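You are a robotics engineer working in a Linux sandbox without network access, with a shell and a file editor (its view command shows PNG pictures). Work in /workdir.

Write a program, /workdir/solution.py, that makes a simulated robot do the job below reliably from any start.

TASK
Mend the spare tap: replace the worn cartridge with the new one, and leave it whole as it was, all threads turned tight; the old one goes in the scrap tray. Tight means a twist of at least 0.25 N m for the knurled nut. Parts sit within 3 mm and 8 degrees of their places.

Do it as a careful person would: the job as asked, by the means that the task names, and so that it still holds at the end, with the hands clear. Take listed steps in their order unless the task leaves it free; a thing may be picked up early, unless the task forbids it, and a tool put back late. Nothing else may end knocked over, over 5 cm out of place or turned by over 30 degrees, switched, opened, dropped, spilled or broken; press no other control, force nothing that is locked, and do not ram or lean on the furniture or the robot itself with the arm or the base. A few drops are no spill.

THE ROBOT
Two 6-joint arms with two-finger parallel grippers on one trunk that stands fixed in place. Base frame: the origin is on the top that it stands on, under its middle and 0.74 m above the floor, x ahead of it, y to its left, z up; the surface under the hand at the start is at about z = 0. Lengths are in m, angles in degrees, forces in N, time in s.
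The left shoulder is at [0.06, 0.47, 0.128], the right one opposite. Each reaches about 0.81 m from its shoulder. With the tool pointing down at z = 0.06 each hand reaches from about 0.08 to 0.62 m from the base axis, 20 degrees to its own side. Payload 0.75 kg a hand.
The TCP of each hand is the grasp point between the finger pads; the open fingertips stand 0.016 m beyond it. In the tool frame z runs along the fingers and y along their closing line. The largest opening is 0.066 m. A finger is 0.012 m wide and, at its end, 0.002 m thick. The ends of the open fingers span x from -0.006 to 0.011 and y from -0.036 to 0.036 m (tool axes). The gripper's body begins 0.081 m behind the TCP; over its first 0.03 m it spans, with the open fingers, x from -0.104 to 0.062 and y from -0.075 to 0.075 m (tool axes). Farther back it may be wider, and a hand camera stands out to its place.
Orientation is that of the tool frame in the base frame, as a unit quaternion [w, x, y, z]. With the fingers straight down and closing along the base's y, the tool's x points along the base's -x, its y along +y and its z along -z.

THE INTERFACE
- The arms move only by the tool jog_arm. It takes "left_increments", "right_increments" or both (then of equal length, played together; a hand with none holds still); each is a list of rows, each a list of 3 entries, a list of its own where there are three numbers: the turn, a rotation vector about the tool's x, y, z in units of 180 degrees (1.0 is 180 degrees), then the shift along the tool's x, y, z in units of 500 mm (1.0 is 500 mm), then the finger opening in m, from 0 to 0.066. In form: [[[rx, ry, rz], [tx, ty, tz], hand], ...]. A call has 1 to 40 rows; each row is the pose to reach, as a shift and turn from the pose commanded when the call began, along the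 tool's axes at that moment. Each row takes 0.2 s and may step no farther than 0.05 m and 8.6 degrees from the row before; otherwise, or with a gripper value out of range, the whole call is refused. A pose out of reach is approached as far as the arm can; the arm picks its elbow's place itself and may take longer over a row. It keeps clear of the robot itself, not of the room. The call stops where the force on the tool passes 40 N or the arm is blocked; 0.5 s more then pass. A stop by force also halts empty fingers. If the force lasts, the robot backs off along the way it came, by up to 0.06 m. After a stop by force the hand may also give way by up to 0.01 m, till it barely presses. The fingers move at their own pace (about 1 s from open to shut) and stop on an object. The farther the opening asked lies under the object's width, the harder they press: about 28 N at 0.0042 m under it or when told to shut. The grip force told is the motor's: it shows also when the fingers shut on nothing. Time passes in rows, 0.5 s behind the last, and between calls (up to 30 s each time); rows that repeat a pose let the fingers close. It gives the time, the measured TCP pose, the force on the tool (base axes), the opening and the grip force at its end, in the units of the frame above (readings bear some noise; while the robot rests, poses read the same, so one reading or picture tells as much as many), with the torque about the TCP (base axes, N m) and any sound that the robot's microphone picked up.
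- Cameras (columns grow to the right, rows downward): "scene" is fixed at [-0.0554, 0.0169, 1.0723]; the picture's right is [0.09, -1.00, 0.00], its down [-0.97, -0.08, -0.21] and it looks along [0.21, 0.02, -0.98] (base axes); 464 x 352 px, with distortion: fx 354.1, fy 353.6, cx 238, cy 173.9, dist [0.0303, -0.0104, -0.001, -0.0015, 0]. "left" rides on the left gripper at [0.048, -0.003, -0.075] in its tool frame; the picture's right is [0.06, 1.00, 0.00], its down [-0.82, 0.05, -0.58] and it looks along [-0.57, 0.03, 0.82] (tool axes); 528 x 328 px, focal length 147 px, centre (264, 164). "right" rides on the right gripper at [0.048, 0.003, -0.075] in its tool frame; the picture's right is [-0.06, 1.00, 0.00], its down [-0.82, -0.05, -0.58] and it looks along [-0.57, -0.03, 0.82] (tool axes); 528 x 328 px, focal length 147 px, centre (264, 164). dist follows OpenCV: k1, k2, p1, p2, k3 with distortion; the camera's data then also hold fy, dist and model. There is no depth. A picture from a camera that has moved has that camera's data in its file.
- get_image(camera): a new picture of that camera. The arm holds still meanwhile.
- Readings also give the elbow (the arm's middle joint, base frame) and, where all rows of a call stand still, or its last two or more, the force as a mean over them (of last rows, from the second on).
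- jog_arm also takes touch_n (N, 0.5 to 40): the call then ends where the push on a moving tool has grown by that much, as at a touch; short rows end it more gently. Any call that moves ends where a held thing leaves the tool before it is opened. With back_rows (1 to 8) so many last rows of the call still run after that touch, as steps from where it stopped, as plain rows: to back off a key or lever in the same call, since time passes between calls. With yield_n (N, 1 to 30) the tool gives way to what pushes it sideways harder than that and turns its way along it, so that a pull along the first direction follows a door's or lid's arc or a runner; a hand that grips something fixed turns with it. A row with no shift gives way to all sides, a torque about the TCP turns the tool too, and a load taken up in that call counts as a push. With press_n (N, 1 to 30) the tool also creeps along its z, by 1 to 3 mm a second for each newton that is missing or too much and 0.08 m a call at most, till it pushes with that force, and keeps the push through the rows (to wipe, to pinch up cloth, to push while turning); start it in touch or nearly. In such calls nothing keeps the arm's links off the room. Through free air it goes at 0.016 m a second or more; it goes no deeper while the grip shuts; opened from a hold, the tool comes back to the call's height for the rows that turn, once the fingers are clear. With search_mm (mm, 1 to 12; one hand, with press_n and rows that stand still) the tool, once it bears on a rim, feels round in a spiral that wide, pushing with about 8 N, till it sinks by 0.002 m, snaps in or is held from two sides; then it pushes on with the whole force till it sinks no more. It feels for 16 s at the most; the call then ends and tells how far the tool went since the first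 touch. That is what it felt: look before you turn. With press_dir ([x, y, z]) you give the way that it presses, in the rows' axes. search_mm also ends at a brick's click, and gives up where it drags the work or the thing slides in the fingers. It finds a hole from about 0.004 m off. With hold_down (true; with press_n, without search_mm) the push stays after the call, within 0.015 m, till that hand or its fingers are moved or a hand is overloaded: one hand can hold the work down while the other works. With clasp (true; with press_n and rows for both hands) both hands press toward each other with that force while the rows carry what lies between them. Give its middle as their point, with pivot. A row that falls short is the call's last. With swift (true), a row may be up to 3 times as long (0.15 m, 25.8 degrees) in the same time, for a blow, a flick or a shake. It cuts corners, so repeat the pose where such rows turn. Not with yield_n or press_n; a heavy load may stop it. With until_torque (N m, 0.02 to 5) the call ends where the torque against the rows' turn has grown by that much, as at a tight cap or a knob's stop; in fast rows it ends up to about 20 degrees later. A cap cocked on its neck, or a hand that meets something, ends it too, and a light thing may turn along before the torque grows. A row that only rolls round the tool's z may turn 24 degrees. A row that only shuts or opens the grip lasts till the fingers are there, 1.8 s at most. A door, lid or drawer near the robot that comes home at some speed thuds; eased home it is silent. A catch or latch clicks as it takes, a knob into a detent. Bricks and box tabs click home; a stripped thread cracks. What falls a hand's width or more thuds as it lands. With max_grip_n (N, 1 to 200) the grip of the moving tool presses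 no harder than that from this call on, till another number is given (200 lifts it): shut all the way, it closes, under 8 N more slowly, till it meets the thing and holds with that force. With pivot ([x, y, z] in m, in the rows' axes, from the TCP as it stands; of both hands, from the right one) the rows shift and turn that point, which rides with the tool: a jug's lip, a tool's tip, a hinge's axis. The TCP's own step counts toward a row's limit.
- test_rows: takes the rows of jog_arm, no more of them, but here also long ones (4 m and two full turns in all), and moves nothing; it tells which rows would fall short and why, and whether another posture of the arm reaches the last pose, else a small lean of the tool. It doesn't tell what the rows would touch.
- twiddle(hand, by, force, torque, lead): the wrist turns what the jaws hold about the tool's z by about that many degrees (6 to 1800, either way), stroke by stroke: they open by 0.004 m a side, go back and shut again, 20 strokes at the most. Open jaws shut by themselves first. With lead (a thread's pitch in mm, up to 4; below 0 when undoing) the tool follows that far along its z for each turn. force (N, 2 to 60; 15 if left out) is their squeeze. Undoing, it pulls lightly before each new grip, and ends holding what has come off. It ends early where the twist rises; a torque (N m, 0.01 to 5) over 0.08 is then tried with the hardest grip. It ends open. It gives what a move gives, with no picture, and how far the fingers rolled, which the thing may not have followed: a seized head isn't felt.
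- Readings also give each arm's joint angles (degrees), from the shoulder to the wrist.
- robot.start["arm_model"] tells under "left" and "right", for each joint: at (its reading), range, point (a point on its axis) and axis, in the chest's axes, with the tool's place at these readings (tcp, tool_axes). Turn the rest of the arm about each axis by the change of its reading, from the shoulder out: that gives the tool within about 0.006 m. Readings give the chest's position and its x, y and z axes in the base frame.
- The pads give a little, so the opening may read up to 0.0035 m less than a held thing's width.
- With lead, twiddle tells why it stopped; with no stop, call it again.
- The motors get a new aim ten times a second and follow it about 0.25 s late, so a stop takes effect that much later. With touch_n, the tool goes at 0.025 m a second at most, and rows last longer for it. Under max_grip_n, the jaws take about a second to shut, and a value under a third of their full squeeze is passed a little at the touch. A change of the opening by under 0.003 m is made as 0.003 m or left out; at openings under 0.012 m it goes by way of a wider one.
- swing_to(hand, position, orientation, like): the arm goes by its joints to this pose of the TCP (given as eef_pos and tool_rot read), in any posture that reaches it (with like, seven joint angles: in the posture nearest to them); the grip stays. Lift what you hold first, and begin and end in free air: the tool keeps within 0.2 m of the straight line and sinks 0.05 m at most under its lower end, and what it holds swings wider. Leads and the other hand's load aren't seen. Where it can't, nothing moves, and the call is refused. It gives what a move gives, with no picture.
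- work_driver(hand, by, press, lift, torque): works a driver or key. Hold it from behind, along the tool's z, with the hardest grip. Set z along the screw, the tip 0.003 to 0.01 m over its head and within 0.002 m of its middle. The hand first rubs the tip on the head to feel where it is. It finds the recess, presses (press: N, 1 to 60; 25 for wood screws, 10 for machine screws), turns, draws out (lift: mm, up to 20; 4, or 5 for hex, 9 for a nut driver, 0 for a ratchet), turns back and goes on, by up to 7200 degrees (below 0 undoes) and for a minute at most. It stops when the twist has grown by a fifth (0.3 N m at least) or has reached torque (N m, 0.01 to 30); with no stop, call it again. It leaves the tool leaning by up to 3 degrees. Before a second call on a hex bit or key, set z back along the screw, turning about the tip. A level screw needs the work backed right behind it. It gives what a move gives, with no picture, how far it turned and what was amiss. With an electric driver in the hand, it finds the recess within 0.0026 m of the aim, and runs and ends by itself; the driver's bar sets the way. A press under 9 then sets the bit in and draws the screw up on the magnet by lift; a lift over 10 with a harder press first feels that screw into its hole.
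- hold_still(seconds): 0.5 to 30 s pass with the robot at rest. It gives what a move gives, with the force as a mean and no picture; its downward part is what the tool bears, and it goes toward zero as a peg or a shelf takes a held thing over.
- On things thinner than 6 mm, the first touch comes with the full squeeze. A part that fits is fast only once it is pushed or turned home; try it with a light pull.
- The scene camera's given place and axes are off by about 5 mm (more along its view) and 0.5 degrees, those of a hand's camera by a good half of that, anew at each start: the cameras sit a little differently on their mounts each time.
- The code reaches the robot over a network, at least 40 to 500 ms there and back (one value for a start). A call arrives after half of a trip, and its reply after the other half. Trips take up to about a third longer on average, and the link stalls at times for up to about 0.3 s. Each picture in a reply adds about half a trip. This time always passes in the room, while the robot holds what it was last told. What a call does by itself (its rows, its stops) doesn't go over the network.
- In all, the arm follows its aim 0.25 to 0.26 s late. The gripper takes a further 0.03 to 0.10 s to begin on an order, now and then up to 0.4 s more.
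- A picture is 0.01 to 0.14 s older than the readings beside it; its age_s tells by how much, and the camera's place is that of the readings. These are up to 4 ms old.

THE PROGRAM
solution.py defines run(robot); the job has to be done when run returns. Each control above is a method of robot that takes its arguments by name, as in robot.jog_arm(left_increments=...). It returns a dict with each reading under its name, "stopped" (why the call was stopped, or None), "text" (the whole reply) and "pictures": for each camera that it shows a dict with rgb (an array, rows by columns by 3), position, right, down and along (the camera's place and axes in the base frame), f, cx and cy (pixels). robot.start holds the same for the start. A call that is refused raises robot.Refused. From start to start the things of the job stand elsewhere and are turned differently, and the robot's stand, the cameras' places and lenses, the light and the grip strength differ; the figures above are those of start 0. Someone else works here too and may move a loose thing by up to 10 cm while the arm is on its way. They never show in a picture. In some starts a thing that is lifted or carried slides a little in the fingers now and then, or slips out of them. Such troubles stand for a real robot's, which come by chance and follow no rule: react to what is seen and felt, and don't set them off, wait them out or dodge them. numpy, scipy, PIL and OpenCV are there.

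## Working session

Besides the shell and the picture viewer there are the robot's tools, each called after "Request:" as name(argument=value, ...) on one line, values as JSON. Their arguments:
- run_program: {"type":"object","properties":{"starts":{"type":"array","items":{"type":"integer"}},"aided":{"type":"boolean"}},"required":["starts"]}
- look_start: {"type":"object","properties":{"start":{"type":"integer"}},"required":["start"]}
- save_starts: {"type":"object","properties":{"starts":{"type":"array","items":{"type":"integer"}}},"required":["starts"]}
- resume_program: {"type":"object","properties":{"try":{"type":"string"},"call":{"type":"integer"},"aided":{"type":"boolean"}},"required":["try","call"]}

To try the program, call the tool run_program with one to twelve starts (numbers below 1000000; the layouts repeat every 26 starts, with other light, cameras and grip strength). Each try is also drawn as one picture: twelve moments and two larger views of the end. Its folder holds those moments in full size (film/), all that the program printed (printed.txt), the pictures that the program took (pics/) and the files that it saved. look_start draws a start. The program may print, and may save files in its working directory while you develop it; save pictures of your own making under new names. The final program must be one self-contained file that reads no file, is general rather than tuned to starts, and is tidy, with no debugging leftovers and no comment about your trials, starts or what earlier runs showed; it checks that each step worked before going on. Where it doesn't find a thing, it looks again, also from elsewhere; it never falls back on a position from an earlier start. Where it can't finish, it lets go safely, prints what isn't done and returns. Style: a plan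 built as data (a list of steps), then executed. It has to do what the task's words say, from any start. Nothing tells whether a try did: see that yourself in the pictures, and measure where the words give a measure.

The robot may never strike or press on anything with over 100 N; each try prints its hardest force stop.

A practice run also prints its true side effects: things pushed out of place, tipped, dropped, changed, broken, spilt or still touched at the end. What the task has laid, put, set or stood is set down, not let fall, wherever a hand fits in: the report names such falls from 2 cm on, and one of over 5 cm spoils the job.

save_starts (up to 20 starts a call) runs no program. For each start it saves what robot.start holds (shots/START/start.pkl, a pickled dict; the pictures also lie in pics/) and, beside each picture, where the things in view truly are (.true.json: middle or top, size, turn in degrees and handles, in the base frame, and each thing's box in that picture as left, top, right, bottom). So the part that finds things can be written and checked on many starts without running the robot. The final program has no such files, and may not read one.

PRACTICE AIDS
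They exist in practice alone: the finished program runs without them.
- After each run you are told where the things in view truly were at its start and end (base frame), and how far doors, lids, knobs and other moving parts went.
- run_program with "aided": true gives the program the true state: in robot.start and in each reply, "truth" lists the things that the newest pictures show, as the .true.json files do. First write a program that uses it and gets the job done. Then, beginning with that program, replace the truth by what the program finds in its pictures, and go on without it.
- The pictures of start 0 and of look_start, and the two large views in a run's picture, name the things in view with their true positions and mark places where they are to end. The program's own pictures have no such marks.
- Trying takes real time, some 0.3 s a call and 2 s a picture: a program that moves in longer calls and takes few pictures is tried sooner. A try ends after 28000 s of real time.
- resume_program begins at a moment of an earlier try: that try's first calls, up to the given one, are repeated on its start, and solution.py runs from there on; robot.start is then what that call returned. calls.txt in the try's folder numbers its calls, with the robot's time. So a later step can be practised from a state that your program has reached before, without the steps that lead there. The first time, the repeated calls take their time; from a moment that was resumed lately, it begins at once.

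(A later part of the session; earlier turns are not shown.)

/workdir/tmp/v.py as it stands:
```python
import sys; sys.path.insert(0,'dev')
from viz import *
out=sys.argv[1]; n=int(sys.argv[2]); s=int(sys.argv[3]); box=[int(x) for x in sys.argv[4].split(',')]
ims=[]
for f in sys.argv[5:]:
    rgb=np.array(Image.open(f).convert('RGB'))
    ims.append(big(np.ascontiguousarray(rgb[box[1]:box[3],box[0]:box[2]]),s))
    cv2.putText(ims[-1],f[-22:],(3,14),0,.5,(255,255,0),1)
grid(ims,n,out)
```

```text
truly, at the start (base frame, m): spare tap middle [0.209, -0.012, 0.067], turned -115.0 degrees; new cartridge middle [0.074, 0.166, 0.041], turned -91.0 degrees; mixer handle middle [0.208, -0.011, 0.177], turned -115.0 degrees; dome cover middle [0.236, -0.024, 0.139], turned -115.0 degrees; scrap tray top [0.133, -0.225, 0.004], turned -118.0 degrees; leaflet middle [0.45, -0.029, 0.133], turned -89.0 degrees; scrap tray middle [0.133, -0.225, 0.013], turned -118.0 degrees; napkin middle [0.372, -0.533, 0.027], its own corners [[0.411, -0.531, 0.006], [0.45, -0.594, 0.025], [0.287, -0.662, 0.007], [0.294, -0.414, 0.044]], 36% lying open; linen basket middle [0.37, -0.555, 0.033], turned -90.0 degrees; parts tray middle [0.122, 0.225, 0.006], turned -91.0 degrees
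truly, at the end (base frame, m): spare tap middle [0.209, -0.012, 0.067], turned -115.0 degrees; new cartridge middle [0.074, 0.166, 0.041], turned -91.0 degrees; mixer handle middle [0.208, -0.011, 0.177], turned -115.0 degrees; dome cover middle [0.236, -0.024, 0.139], turned -115.0 degrees; scrap tray top [0.133, -0.225, 0.004], turned -118.0 degrees; parts tray middle [0.122, 0.225, 0.006], turned -91.0 degrees; scrap tray middle [0.133, -0.225, 0.013], turned -118.0 degrees; leaflet middle [0.45, -0.029, 0.133], turned -89.0 degrees; napkin middle [0.372, -0.533, 0.027], its own corners [[0.411, -0.531, 0.006], [0.45, -0.594, 0.025], [0.287, -0.662, 0.007], [0.294, -0.414, 0.044]], 36% lying open; linen basket middle [0.37, -0.555, 0.033], turned -90.0 degrees
: [0.37, -0.555, 0.033], 'size': [0.23, 0.32, 0.065], 'yaw': -90.0, 'tilt': 0, 'foot_top_z': [0.0, 0.065]}], 'pictures': {}}
{'stopped': None, 'text': "left hand would fall short: row 1 (row 1: the arm would meet the robot's body; short by 0.009 m and 0.0 degrees; no clear posture reaches the last pose from here; it does with the tool turned by [-15.0, 0.0, 2.0] degrees about the base axes)", 'left hand would fall short': "row 1 (row 1: the arm would meet the robot's body; short by 0.009 m and 0.0 degrees; no clear posture reaches the last pose from here; it does with the tool turned by [-15.0, 0.0, 2.0] degrees about the base axes)", 'truth': [{'name': 'spare tap', 'centre': [0.209, -0.012, 0.067], 'size': [0.15, 0.179, 0.133], 'yaw': -115.0, 'tilt': 0, 'foot_top_z': [0.0, 0.133]}, {'name': 'new cartridge', 'centre': [0.074, 0.166, 0.041], 'size': [0.03, 0.032, 0.074], 'yaw': -91.0, 'tilt': 0, 'foot_top_z': [0.004, 0.078]}, {'name': 'mixer handle', 'centre': [0.208, -0.011, 0.177], 'size': [0.038, 0.099, 0.024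], 'yaw': -115.0, 'tilt': 3, 'foot_top_z': [0.162, 0.191]}, {'name': 'dome cover', 'centre': [0.236, -0.024, 0.139], 'size': [0.053, 0.053, 0.047], 'yaw': -115.0, 'tilt': 0, 'foot_top_z': [0.115, 0.162]}, {'name': 'scrap tray', 'top': [0.133, -0.225, 0.004], 'size': [0.104, 0.124], 'yaw': -118.0}, {'name': 'scrap tray', 'centre': [0.133, -0.225, 0.013], 'size': [0.11, 0.13, 0.025], 'yaw': -118.0, 'tilt': 0, 'foot_top_z': [0.0, 0.025]}, {'name': 'parts tray', 'centre': [0.122, 0.225, 0.006], 'size': [0.2, 0.17, 0.012], 'yaw': -91.0, 'tilt': 0, 'foot_top_z': [0.0, 0.012]}, {'name': 'leaflet', 'centre': [0.45, -0.029, 0.133], 'size': [0.42, 0.193, 0.265], 'yaw': -89.0, 'tilt': 0, 'foot_top_z': [0.0, 0.265]}, {'name': 'napkin', 'centre': [0.372, -0.533, 0.027], 'corners': [[0.253, -0.475, 0.031], [0.288, -0.664, 0.02], [0.45, -0.594, 0.025], [0.407, -0.446, 0.052]], 'top_z': 0.068, 'own_corners': [[0.411, -0.531, 0.006], [0.45, -0.594, 0.025], [0.287, -0.662, 0.007], [0.294, -0.414, 0.044]], 'lies_open': 0.36}, {'name': 'linen basket', 'centre': [0.37, -0.555, 0.033], 'size': [0.23, 0.32, 0.065], 'yaw': -90.0, 'tilt': 0, 'foot_top_z': [0.0, 0.065]}], 'pictures': {}}
  #7 7s l [219.5 294.0 240.5] yaw -49.8 lean [8.0 6.6] F [1.2, -2.1, 1.3] Tz -0.01 w 65.9 g 0.0 
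  #8 look
(array([[-0.6,  0.8,  0.1,  0.2],
       [ 0.8,  0.6, -0.1,  0.3],
       [-0.2, -0.0, -1.0,  0.1],
       [ 0.0,  0.0,  0.0,  1.0]]), array([ 0.0,  0.2,  0.0,  0.3, -0.0,  0.0,  0.0]))

start 49: the program ran to its end; ended at 7 s after 8 calls; force stops 0; side effects: none; picture: runs/018_start49/film.png
truly, at the start (base frame, m): spare tap middle [0.227, 0.028, 0.067], turned -84.0 degrees; new cartridge middle [0.126, 0.178, 0.041], turned -88.0 degrees; mixer handle middle [0.226, 0.028, 0.177], turned -84.0 degrees; dome cover middle [0.257, 0.031, 0.139], turned -84.0 degrees; scrap tray top [0.144, -0.208, 0.004], turned -99.0 degrees; leaflet middle [0.453, -0.01, 0.133], turned -90.0 degrees; scrap tray middle [0.144, -0.208, 0.013], turned -99.0 degrees; parts tray middle [0.17, 0.24, 0.006], turned -88.0 degrees
truly, at the end (base frame, m): spare tap middle [0.227, 0.028, 0.067], turned -84.0 degrees; new cartridge middle [0.126, 0.178, 0.041], turned -88.0 degrees; mixer handle middle [0.226, 0.028, 0.177], turned -84.0 degrees; dome cover middle [0.257, 0.031, 0.139], turned -84.0 degrees; scrap tray top [0.144, -0.208, 0.004], turned -99.0 degrees; parts tray middle [0.17, 0.24, 0.006], turned -88.0 degrees; scrap tray middle [0.144, -0.208, 0.013], turned -99.0 degrees; leaflet middle [0.453, -0.01, 0.133], turned -90.0 degrees; napkin middle [0.372, -0.533, 0.027], its own corners [[0.411, -0.531, 0.006], [0.45, -0.594, 0.025], [0.287, -0.662, 0.007], [0.294, -0.414, 0.044]], 36% lying open; linen basket middle [0.37, -0.555, 0.033], turned -90.0 degrees
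 [0.453, -0.01, 0.133], 'size': [0.42, 0.193, 0.265], 'yaw': -90.0, 'tilt': 0, 'foot_top_z': [0.0, 0.265]}, {'name': 'napkin', 'centre': [0.372, -0.533, 0.027], 'corners': [[0.253, -0.475, 0.031], [0.288, -0.664, 0.02], [0.45, -0.594, 0.025], [0.407, -0.446, 0.052]], 'top_z': 0.068, 'own_corners': [[0.411, -0.531, 0.006], [0.45, -0.594, 0.025], [0.287, -0.662, 0.007], [0.294, -0.414, 0.044]], 'lies_open': 0.36}, {'name': 'linen basket', 'centre': [0.37, -0.555, 0.033], 'size': [0.23, 0.32, 0.065], 'yaw': -90.0, 'tilt': 0, 'foot_top_z': [0.0, 0.065]}], 'pictures': {}}
{'stopped': None, 'text': 'every row is in reach', 'every row is in reach': '', 'truth': [{'name': 'spare tap', 'centre': [0.227, 0.028, 0.067], 'size': [0.15, 0.179, 0.133], 'yaw': -84.0, 'tilt': 0, 'foot_top_z': [0.0, 0.133]}, {'name': 'new cartridge', 'centre': [0.126, 0.178, 0.041], 'size': [0.03, 0.032, 0.074], 'yaw': -88.0, 'tilt': 0, 'foot_top_z': [0.004, 0.078]}, {'name': 'mixer handle', 'centre': [0.226, 0.028, 0.177], 'size': [0.038, 0.099, 0.024], 'yaw': -84.0, 'tilt': 3, 'foot_top_z': [0.162, 0.191]}, {'name': 'dome cover', 'centre': [0.257, 0.031, 0.139], 'size': [0.053, 0.053, 0.047], 'yaw': -84.0, 'tilt': 0, 'foot_top_z': [0.115, 0.162]}, {'name': 'scrap tray', 'top': [0.144, -0.208, 0.004], 'size': [0.104, 0.124], 'yaw': -99.0}, {'name': 'parts tray', 'centre': [0.17, 0.24, 0.006], 'size': [0.2, 0.17, 0.012], 'yaw': -88.0, 'tilt': 0, 'foot_top_z': [0.0, 0.012]}, {'name': 'scrap tray', 'centre': [0.144, -0.208, 0.013], 'size': [0.11, 0.13, 0.025], 'yaw': -99.0, 'tilt': 0, 'foot_top_z': [0.0, 0.025]}, {'name': 'leaflet', 'centre': [0.453, -0.01, 0.133], 'size': [0.42, 0.193, 0.265], 'yaw': -90.0, 'tilt': 0, 'foot_top_z': [0.0, 0.265]}, {'name': 'napkin', 'centre': [0.372, -0.533, 0.027], 'corners':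 [[0.253, -0.475, 0.031], [0.288, -0.664, 0.02], [0.45, -0.594, 0.025], [0.407, -0.446, 0.052]], 'top_z': 0.068, 'own_corners': [[0.411, -0.531, 0.006], [0.45, -0.594, 0.025], [0.287, -0.662, 0.007], [0.294, -0.414, 0.044]], 'lies_open': 0.36}, {'name': 'linen basket', 'centre': [0.37, -0.555, 0.033], 'size': [0.23, 0.32, 0.065], 'yaw': -90.0, 'tilt': 0, 'foot_top_z': [0.0, 0.065]}], 'pictures': {}}
  #7 6s l [219.3 297.7 241.7] yaw -50.0 lean [8.1 6.3] F [1.3, -0.8, 2.1] Tz 0.01 w 66.0 g 0.1 
  #8 look
(array([[-0.6,  0.8,  0.1,  0.2],
       [ 0.8,  0.6, -0.1,  0.3],
       [-0.2, -0.0, -1.0,  0.1],
       [ 0.0,  0.0,  0.0,  1.0]]), array([ 0.0,  0.2,  0.0,  0.3, -0.0,  0.0, -0.0]))

start 40: the program ran to its end; ended at 6 s after 8 calls; force stops 0; side effects: none; picture: runs/018_start40/film.png
truly, at the start (base frame, m): spare tap middle [0.2, -0.033, 0.067], turned -110.0 degrees; new cartridge middle [0.063, 0.205, 0.041], turned -125.0 degrees; mixer handle middle [0.199, -0.033, 0.177], turned -110.0 degrees; dome cover middle [0.228, -0.043, 0.139], turned -110.0 degrees; scrap tray top [0.126, -0.23, 0.004], turned -66.0 degrees; scrap tray middle [0.126, -0.23, 0.013], turned -66.0 degrees; leaflet middle [0.458, 0.021, 0.133], turned -93.0 degrees; napkin middle [0.373, -0.533, 0.027], its own corners [[0.411, -0.531, 0.006], [0.45, -0.594, 0.025], [0.287, -0.662, 0.007], [0.294, -0.414, 0.044]], 36% lying open; parts tray middle [0.136, 0.228, 0.006], turned -125.0 degrees
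truly, at the end (base frame, m): spare tap middle [0.2, -0.033, 0.067], turned -110.0 degrees; new cartridge middle [0.063, 0.205, 0.041], turned -125.0 degrees; mixer handle middle [0.199, -0.033, 0.177], turned -110.0 degrees; dome cover middle [0.228, -0.043, 0.139], turned -110.0 degrees; scrap tray top [0.126, -0.23, 0.004], turned -66.0 degrees; parts tray middle [0.136, 0.228, 0.006], turned -125.0 degrees; scrap tray middle [0.126, -0.23, 0.013], turned -66.0 degrees; leaflet middle [0.458, 0.021, 0.133], turned -93.0 degrees; napkin middle [0.373, -0.533, 0.027], its own corners [[0.411, -0.531, 0.006], [0.45, -0.594, 0.025], [0.287, -0.662, 0.007], [0.294, -0.414, 0.044]], 36% lying open; linen basket middle [0.37, -0.555, 0.033], turned -90.0 degrees
tre': [0.37, -0.555, 0.033], 'size': [0.23, 0.32, 0.065], 'yaw': -90.0, 'tilt': 0, 'foot_top_z': [0.0, 0.065]}], 'pictures': {}}
{'stopped': None, 'text': "left hand would fall short: row 1 (row 1: the arm would meet the robot's body; short by 0.011 m and 0.0 degrees; no clear posture reaches the last pose from here; it does with the tool turned by [-15.0, 0.0, 2.0] degrees about the base axes)", 'left hand would fall short': "row 1 (row 1: the arm would meet the robot's body; short by 0.011 m and 0.0 degrees; no clear posture reaches the last pose from here; it does with the tool turned by [-15.0, 0.0, 2.0] degrees about the base axes)", 'truth': [{'name': 'spare tap', 'centre': [0.2, -0.033, 0.067], 'size': [0.15, 0.179, 0.133], 'yaw': -110.0, 'tilt': 0, 'foot_top_z': [0.0, 0.133]}, {'name': 'new cartridge', 'centre': [0.063, 0.205, 0.041], 'size': [0.03, 0.032, 0.074], 'yaw': -125.0, 'tilt': 0, 'foot_top_z': [0.004, 0.078]}, {'name': 'mixer handle', 'centre': [0.199, -0.033, 0.177], 'size': [0.038, 0.099, 0.024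], 'yaw': -110.0, 'tilt': 3, 'foot_top_z': [0.162, 0.191]}, {'name': 'dome cover', 'centre': [0.228, -0.043, 0.139], 'size': [0.053, 0.053, 0.047], 'yaw': -110.0, 'tilt': 0, 'foot_top_z': [0.115, 0.162]}, {'name': 'scrap tray', 'top': [0.126, -0.23, 0.004], 'size': [0.104, 0.124], 'yaw': -66.0}, {'name': 'parts tray', 'centre': [0.136, 0.228, 0.006], 'size': [0.2, 0.17, 0.012], 'yaw': -125.0, 'tilt': 0, 'foot_top_z': [0.0, 0.012]}, {'name': 'scrap tray', 'centre': [0.126, -0.23, 0.013], 'size': [0.11, 0.13, 0.025], 'yaw': -66.0, 'tilt': 0, 'foot_top_z': [0.0, 0.025]}, {'name': 'leaflet', 'centre': [0.458, 0.021, 0.133], 'size': [0.42, 0.193, 0.265], 'yaw': -93.0, 'tilt': 0, 'foot_top_z': [0.0, 0.265]}, {'name': 'napkin', 'centre': [0.373, -0.533, 0.027], 'corners': [[0.253, -0.475, 0.031], [0.288, -0.664, 0.02], [0.45, -0.594, 0.025], [0.407, -0.445, 0.052]], 'top_z': 0.068, 'own_corners': [[0.411, -0.531, 0.006], [0.45, -0.594, 0.025], [0.287, -0.662, 0.007], [0.294, -0.414, 0.044]], 'lies_open': 0.36}, {'name': 'linen basket', 'centre': [0.37, -0.555, 0.033], 'size': [0.23, 0.32, 0.065], 'yaw': -90.0, 'tilt': 0, 'foot_top_z': [0.0, 0.065]}], 'pictures': {}}
  #7 6s l [220.2 295.0 240.6] yaw -49.9 lean [8.0 6.3] F [0.6, -1.6, 2.1] Tz -0.01 w 66.0 g 0.1 
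  #8 look
(array([[-0.6,  0.8,  0.1,  0.2],
       [ 0.8,  0.6, -0.1,  0.3],
       [-0.2, -0.0, -1.0,  0.1],
       [ 0.0,  0.0,  0.0,  1.0]]), array([ 0.0,  0.2,  0.0,  0.3, -0.0,  0.0, -0.0]))
```

View /workdir/runs/018_start38/film.png

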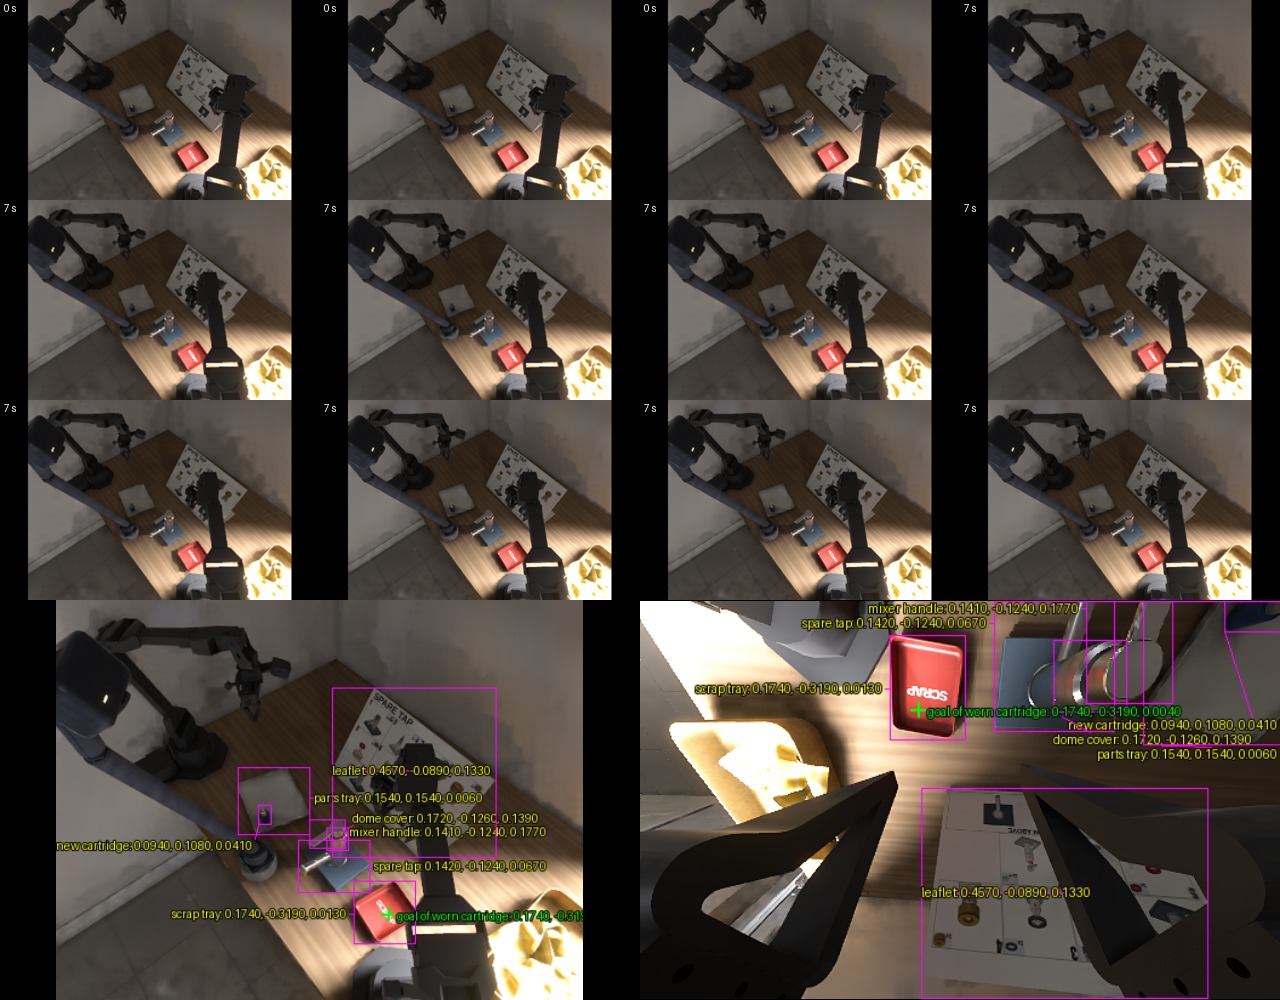

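```bash
cd /workdir && ls runs/018_start38/film; python tmp/v.py tmp/b.png 4 1 0,0,528,352 shots/{12,19,15,1,0,11,13,18}/pics/*scene.png runs/018_start{38,45}/pics/*left.png; ls runs/018_start38/pics
```

```text
00_0s.png
01_0s.png
02_0s.png
03_7s.png
04_7s.png
05_7s.png
06_7s.png
07_7s.png
08_7s.png
09_7s.png
10_7s.png
11_7s.png
000_left.json
000_left.png
000_right.json
000_right.png
000_scene.json
000_scene.png
002_left.json
002_left.png
004_right.json
004_right.png
009_left.json
009_left.png
```

View /workdir/tmp/b.png

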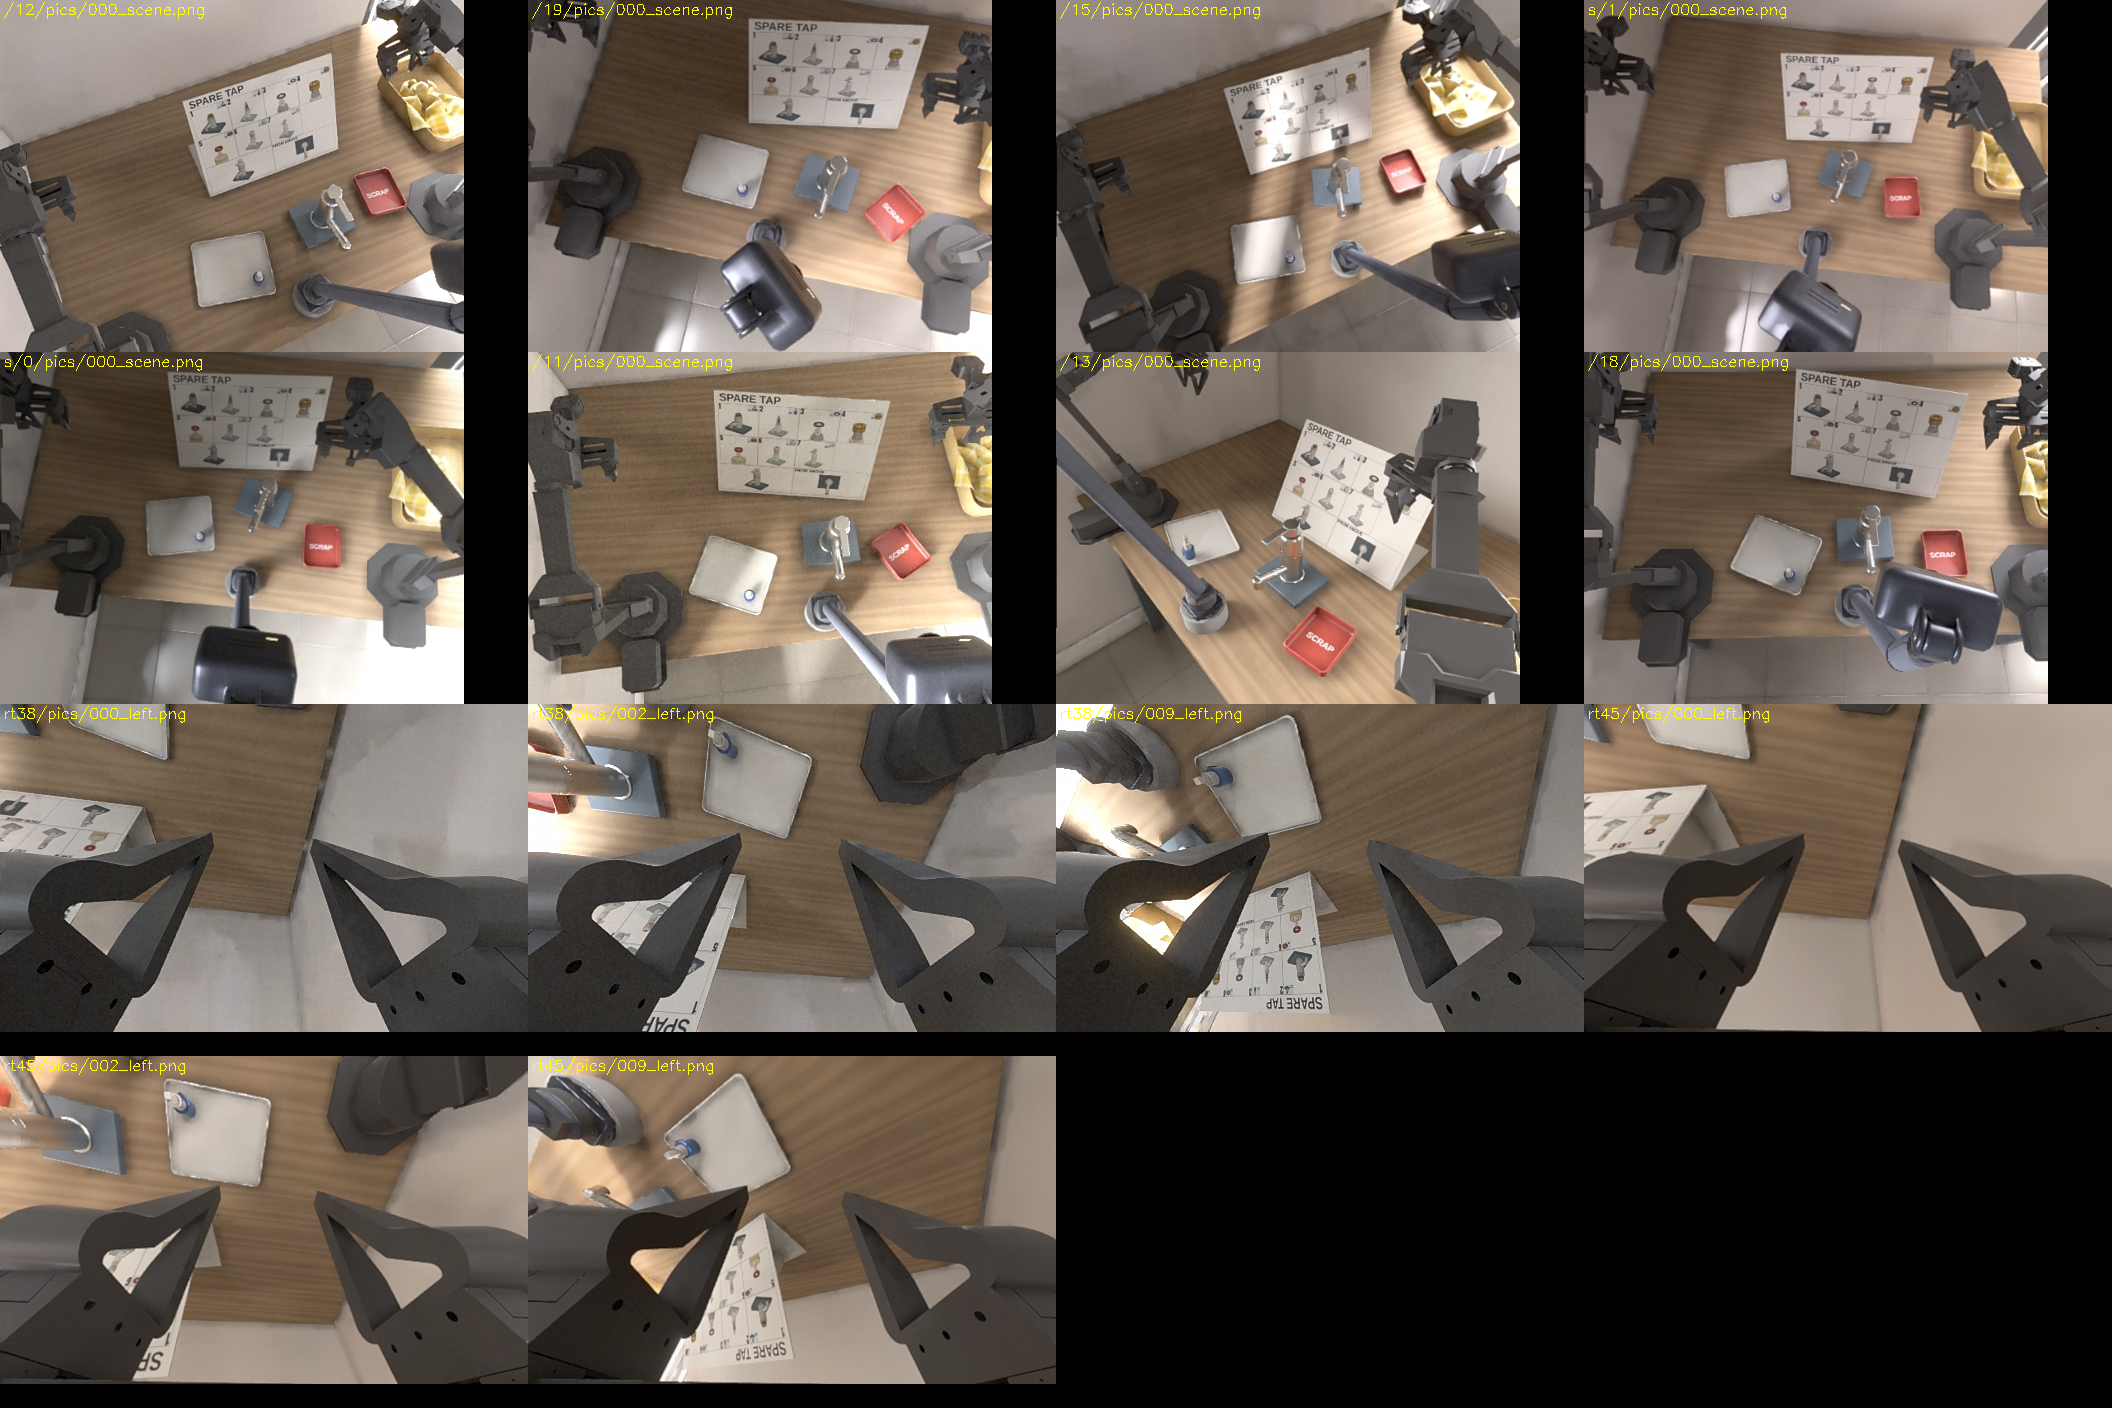

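```bash
cd /workdir && ls . src dev tmp && cat src/a_head.py src/b_models.py
```

```text
.:
dev
pics
runs
shots
solution.py
src
start0
tmp

dev:
arm.py
e1.py
e10.py
e11.py
e12.py
e13.py
e2.py
e3.py
e4.py
e5.py
e6.py
e7.py
e8.py
e9.py
fit0.py
hook.py
kin.py
lib0.py
model0.py
s1.py
viz.py

src:
a_head.py
b_models.py
c_vision.py
d_arm.py

tmp:
D.pkl
a.png
b.png
c1.py
dims.py
f1.py
g1.py
hands.png
k1.py
k2.py
k3.py
k4.py
k5.py
lay.py
m1.py
m2.py
m3.py
o1.py
o2.py
off.py
scenes0.png
scenes1.png
scenes2.png
v.py
"""Mends the spare tap: takes it apart, scraps the worn cartridge, fits the new one, rebuilds it.

Lengths are in m and angles in degrees. Poses are 4 x 4 matrices in the base frame. Each thing
is located by fitting a model of its edges to a picture from the hand that works on it.
"""
import math
from collections import namedtuple

import cv2
import numpy as np
from scipy.spatial.transform import Rotation


class Trouble(Exception):
    """A step did not work."""


# ---------------------------------------------------------------- poses

UP = np.array([0., 0., 1.])


def pose(rotation=None, position=(0, 0, 0)):
    matrix = np.eye(4)
    matrix[:3, :3] = np.eye(3) if rotation is None else rotation
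    matrix[:3, 3] = position
    return matrix


def shift(x=0., y=0., z=0.):
    return pose(None, (x, y, z))


def turn(vector, about=(0, 0, 0)):
    """The turn by a rotation vector (degrees) about a point."""
    rotation = Rotation.from_rotvec(np.radians(vector)).as_matrix()
    return pose(rotation, np.asarray(about) - rotation @ about)


def inverse(matrix):
    return pose(matrix[:3, :3].T, -matrix[:3, :3].T @ matrix[:3, 3])


def carried(matrix, points):
    return np.asarray(points) @ matrix[:3, :3].T + matrix[:3, 3]


def turn_of(matrix):
    return np.degrees(Rotation.from_matrix(matrix[:3, :3]).as_rotvec())


def yaw_of(matrix):
    return math.degrees(math.atan2(matrix[1, 0] - matrix[0, 1], matrix[0, 0] + matrix[1, 1]))


def lean_of(matrix):
    """The rotation vector that would stand a pose upright."""
    axis = np.cross(matrix[:3, 2], UP)
    return axis * math.degrees(math.atan2(np.linalg.norm(axis), matrix[2, 2])) / max(np.linalg.norm(axis), 1e-9)


def standing(position, yaw=0.):
    return shift(*position) @ turn(UP * yaw)


def pointing_down(yaw=0., pitch=0.):
    """The tool's turn: fingers down, hand camera behind, fingers swung ahead by pitch."""
    return turn(UP * yaw) @ turn([0, 180 - pitch, 0])


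def wrapped(angle):
    return (angle + 180) % 360 - 180

# ---------------------------------------------------------------- models
# A thing's frame lies under its axis, at its foot; spout, lever and rib point along -x.
# A contrast weighs the picture's planes, inside less outside; its last entry tells if the sign counts.

ANY, BLUE, GREY = (3, 3, 3, 5, 0), (5, 0, 0, 0, 1), (3, 0, 0, -4, 1)
RED, GOLD, HOLE = (0, 5, -3, 0, 1), (0, 0, 5, 0, 1), (-3, 0, 0, 4, 1)

Solid = namedtuple('Solid', 'name corners outline lines', defaults=(None, ()))
Part = namedtuple('Part', 'name solids seat height grip width entry')


def circle(radius, height):
    angles = np.linspace(0, 2 * np.pi, 49)
    return np.column_stack([radius * np.cos(angles), radius * np.sin(angles), np.full(49, height)])


def cylinder(radius, foot, top):
    return np.vstack([circle(radius, foot), circle(radius, top)])


def box(xs, ys, zs):
    return np.array([[x, y, z] for x in xs for y in ys for z in zs], float)


def placed(place, solids):
    return [Solid(name, carried(place, corners), outline, [(carried(place, line), kind) for line, kind in lines])
            for name, corners, outline, lines in solids]


def only(solids, *names):
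    """The solids of other names keep no edges: they merely hide what lies behind them."""
    return [solid if solid.name in names else Solid(solid.name, solid.corners) for solid in solids]


def fingers(opening):
    """The two fingers, in the tool frame."""
    edge = np.array([[.015, .0177, -.02], [.0076, .0021, .016], [.0076, .0003, .016],
                     [-.002, .0003, .016], [-.0162, .004, -.025]]) + [0, opening / 2, 0]
    root = box((-.023, .02), (opening / 2 + .008, opening / 2 + .03), (-.045,))
    return [Solid('finger', np.vstack([edge, root]) * [1, side, 1], None, [(edge * [1, side, 1], GREY)])
            for side in (-1, 1)]


def cartridge(foot=0.):
    """As much of a cartridge as stands above foot."""
    pieces = [(.034, Solid('cartridge', cylinder(.015, foot, .034), ANY)),
              (.034, Solid('rib', box((-.017, -.015), (-.002, .002), (max(foot, .012), .034)), RED)),
              (.052, Solid('cartridge', cylinder(.009, max(foot, .034), .052), ANY)),
              (.074, Solid('cartridge', box((-.0045, .0045), (-.0045, .0045), (max(foot, .052), .074)), ANY))]
    return [solid for top, solid in pieces if top > foot]


# seat: the height of its foot on the tap; grip: where the fingers take it, over its foot;
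# entry: how far over its seat it meets the narrowest fit.
WORN = Part('worn cartridge', cartridge(), .107, .074, .046, .018, .026)
NEW = Part('new cartridge', cartridge(), .107, .074, .064, .009, .026)
WASHER = Part('thrust washer', [Solid('washer', cylinder(.016, 0, .004), GREY, [(circle(.0101, .004), HOLE)])],
              .141, .004, .0075, .032, .018)
NUT = Part('knurled nut', [Solid('nut', cylinder(.0228, 0, .025), GOLD, [(circle(.01, .025), ANY)])],
           .123, .025, .010, .046, .014)
RING = Part('limiter ring', [Solid('ring', cylinder(.0141, 0, .008), RED, [(circle(.0095, .008), ANY)])],
            .148, .008, .0085, .028, .011)
DOME = Part('dome cover', [Solid('dome', np.vstack([cylinder(.0265, 0, .041), circle(.0215, .047)]), ANY,
                                 [(circle(.0265, .041), ANY), (circle(.0215, .047), ANY), (circle(.0112, .047), ANY)])],
            .115, .047, .021, .053, .018)
HANDLE = Part('mixer handle', [Solid('handle', cylinder(.019, 0, .02)),
                               Solid('handle', box((-.08, -.018), (-.008, .008), (.017, .0205)), ANY),
                               Solid('handle', cylinder(.019, .018, .024), None, [(circle(.0186, .0235), ANY)])],
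              .1655, .024, .0095, .038, .0155)
STACK = [WASHER, NUT, RING, DOME, HANDLE]

BODY = [Solid('plate', box((-.06, .06), (-.075, .075), (0, .016)), BLUE),
        Solid('body', cylinder(.0315, .016, .021), ANY),
        Solid('spout', box((-.119, -.02), (-.013, .013), (.06, .09))),
        Solid('body', cylinder(.0258, .09, .115), None, [(circle(.0258, .115), ANY)])]
NECK = Solid('body', cylinder(.019, .115, .133), GOLD, [(circle(.0163, .133), ANY)])


def tap_model(mounted):
    """What shows of the tap with these parts on it, from the bottom up."""
    def seated(part, solids=None):
        return placed(shift(z=part.seat), solids or part.solids)

    if not mounted:
        return BODY + [NECK]
    if DOME in mounted:
        return BODY[:3] + seated(DOME) + (seated(HANDLE) if HANDLE in mounted else seated(NEW, cartridge(.054)))
    solids = BODY + (seated(NUT) if NUT in mounted else [NECK._replace(lines=())] + seated(NEW, cartridge(.026)[:2]))
    top = mounted[-1]
    if top in (WASHER, RING):
        solids = solids + seated(top)
    return solids + seated(NEW, cartridge(top.seat + top.height - NEW.seat if top in STACK else .034))
```

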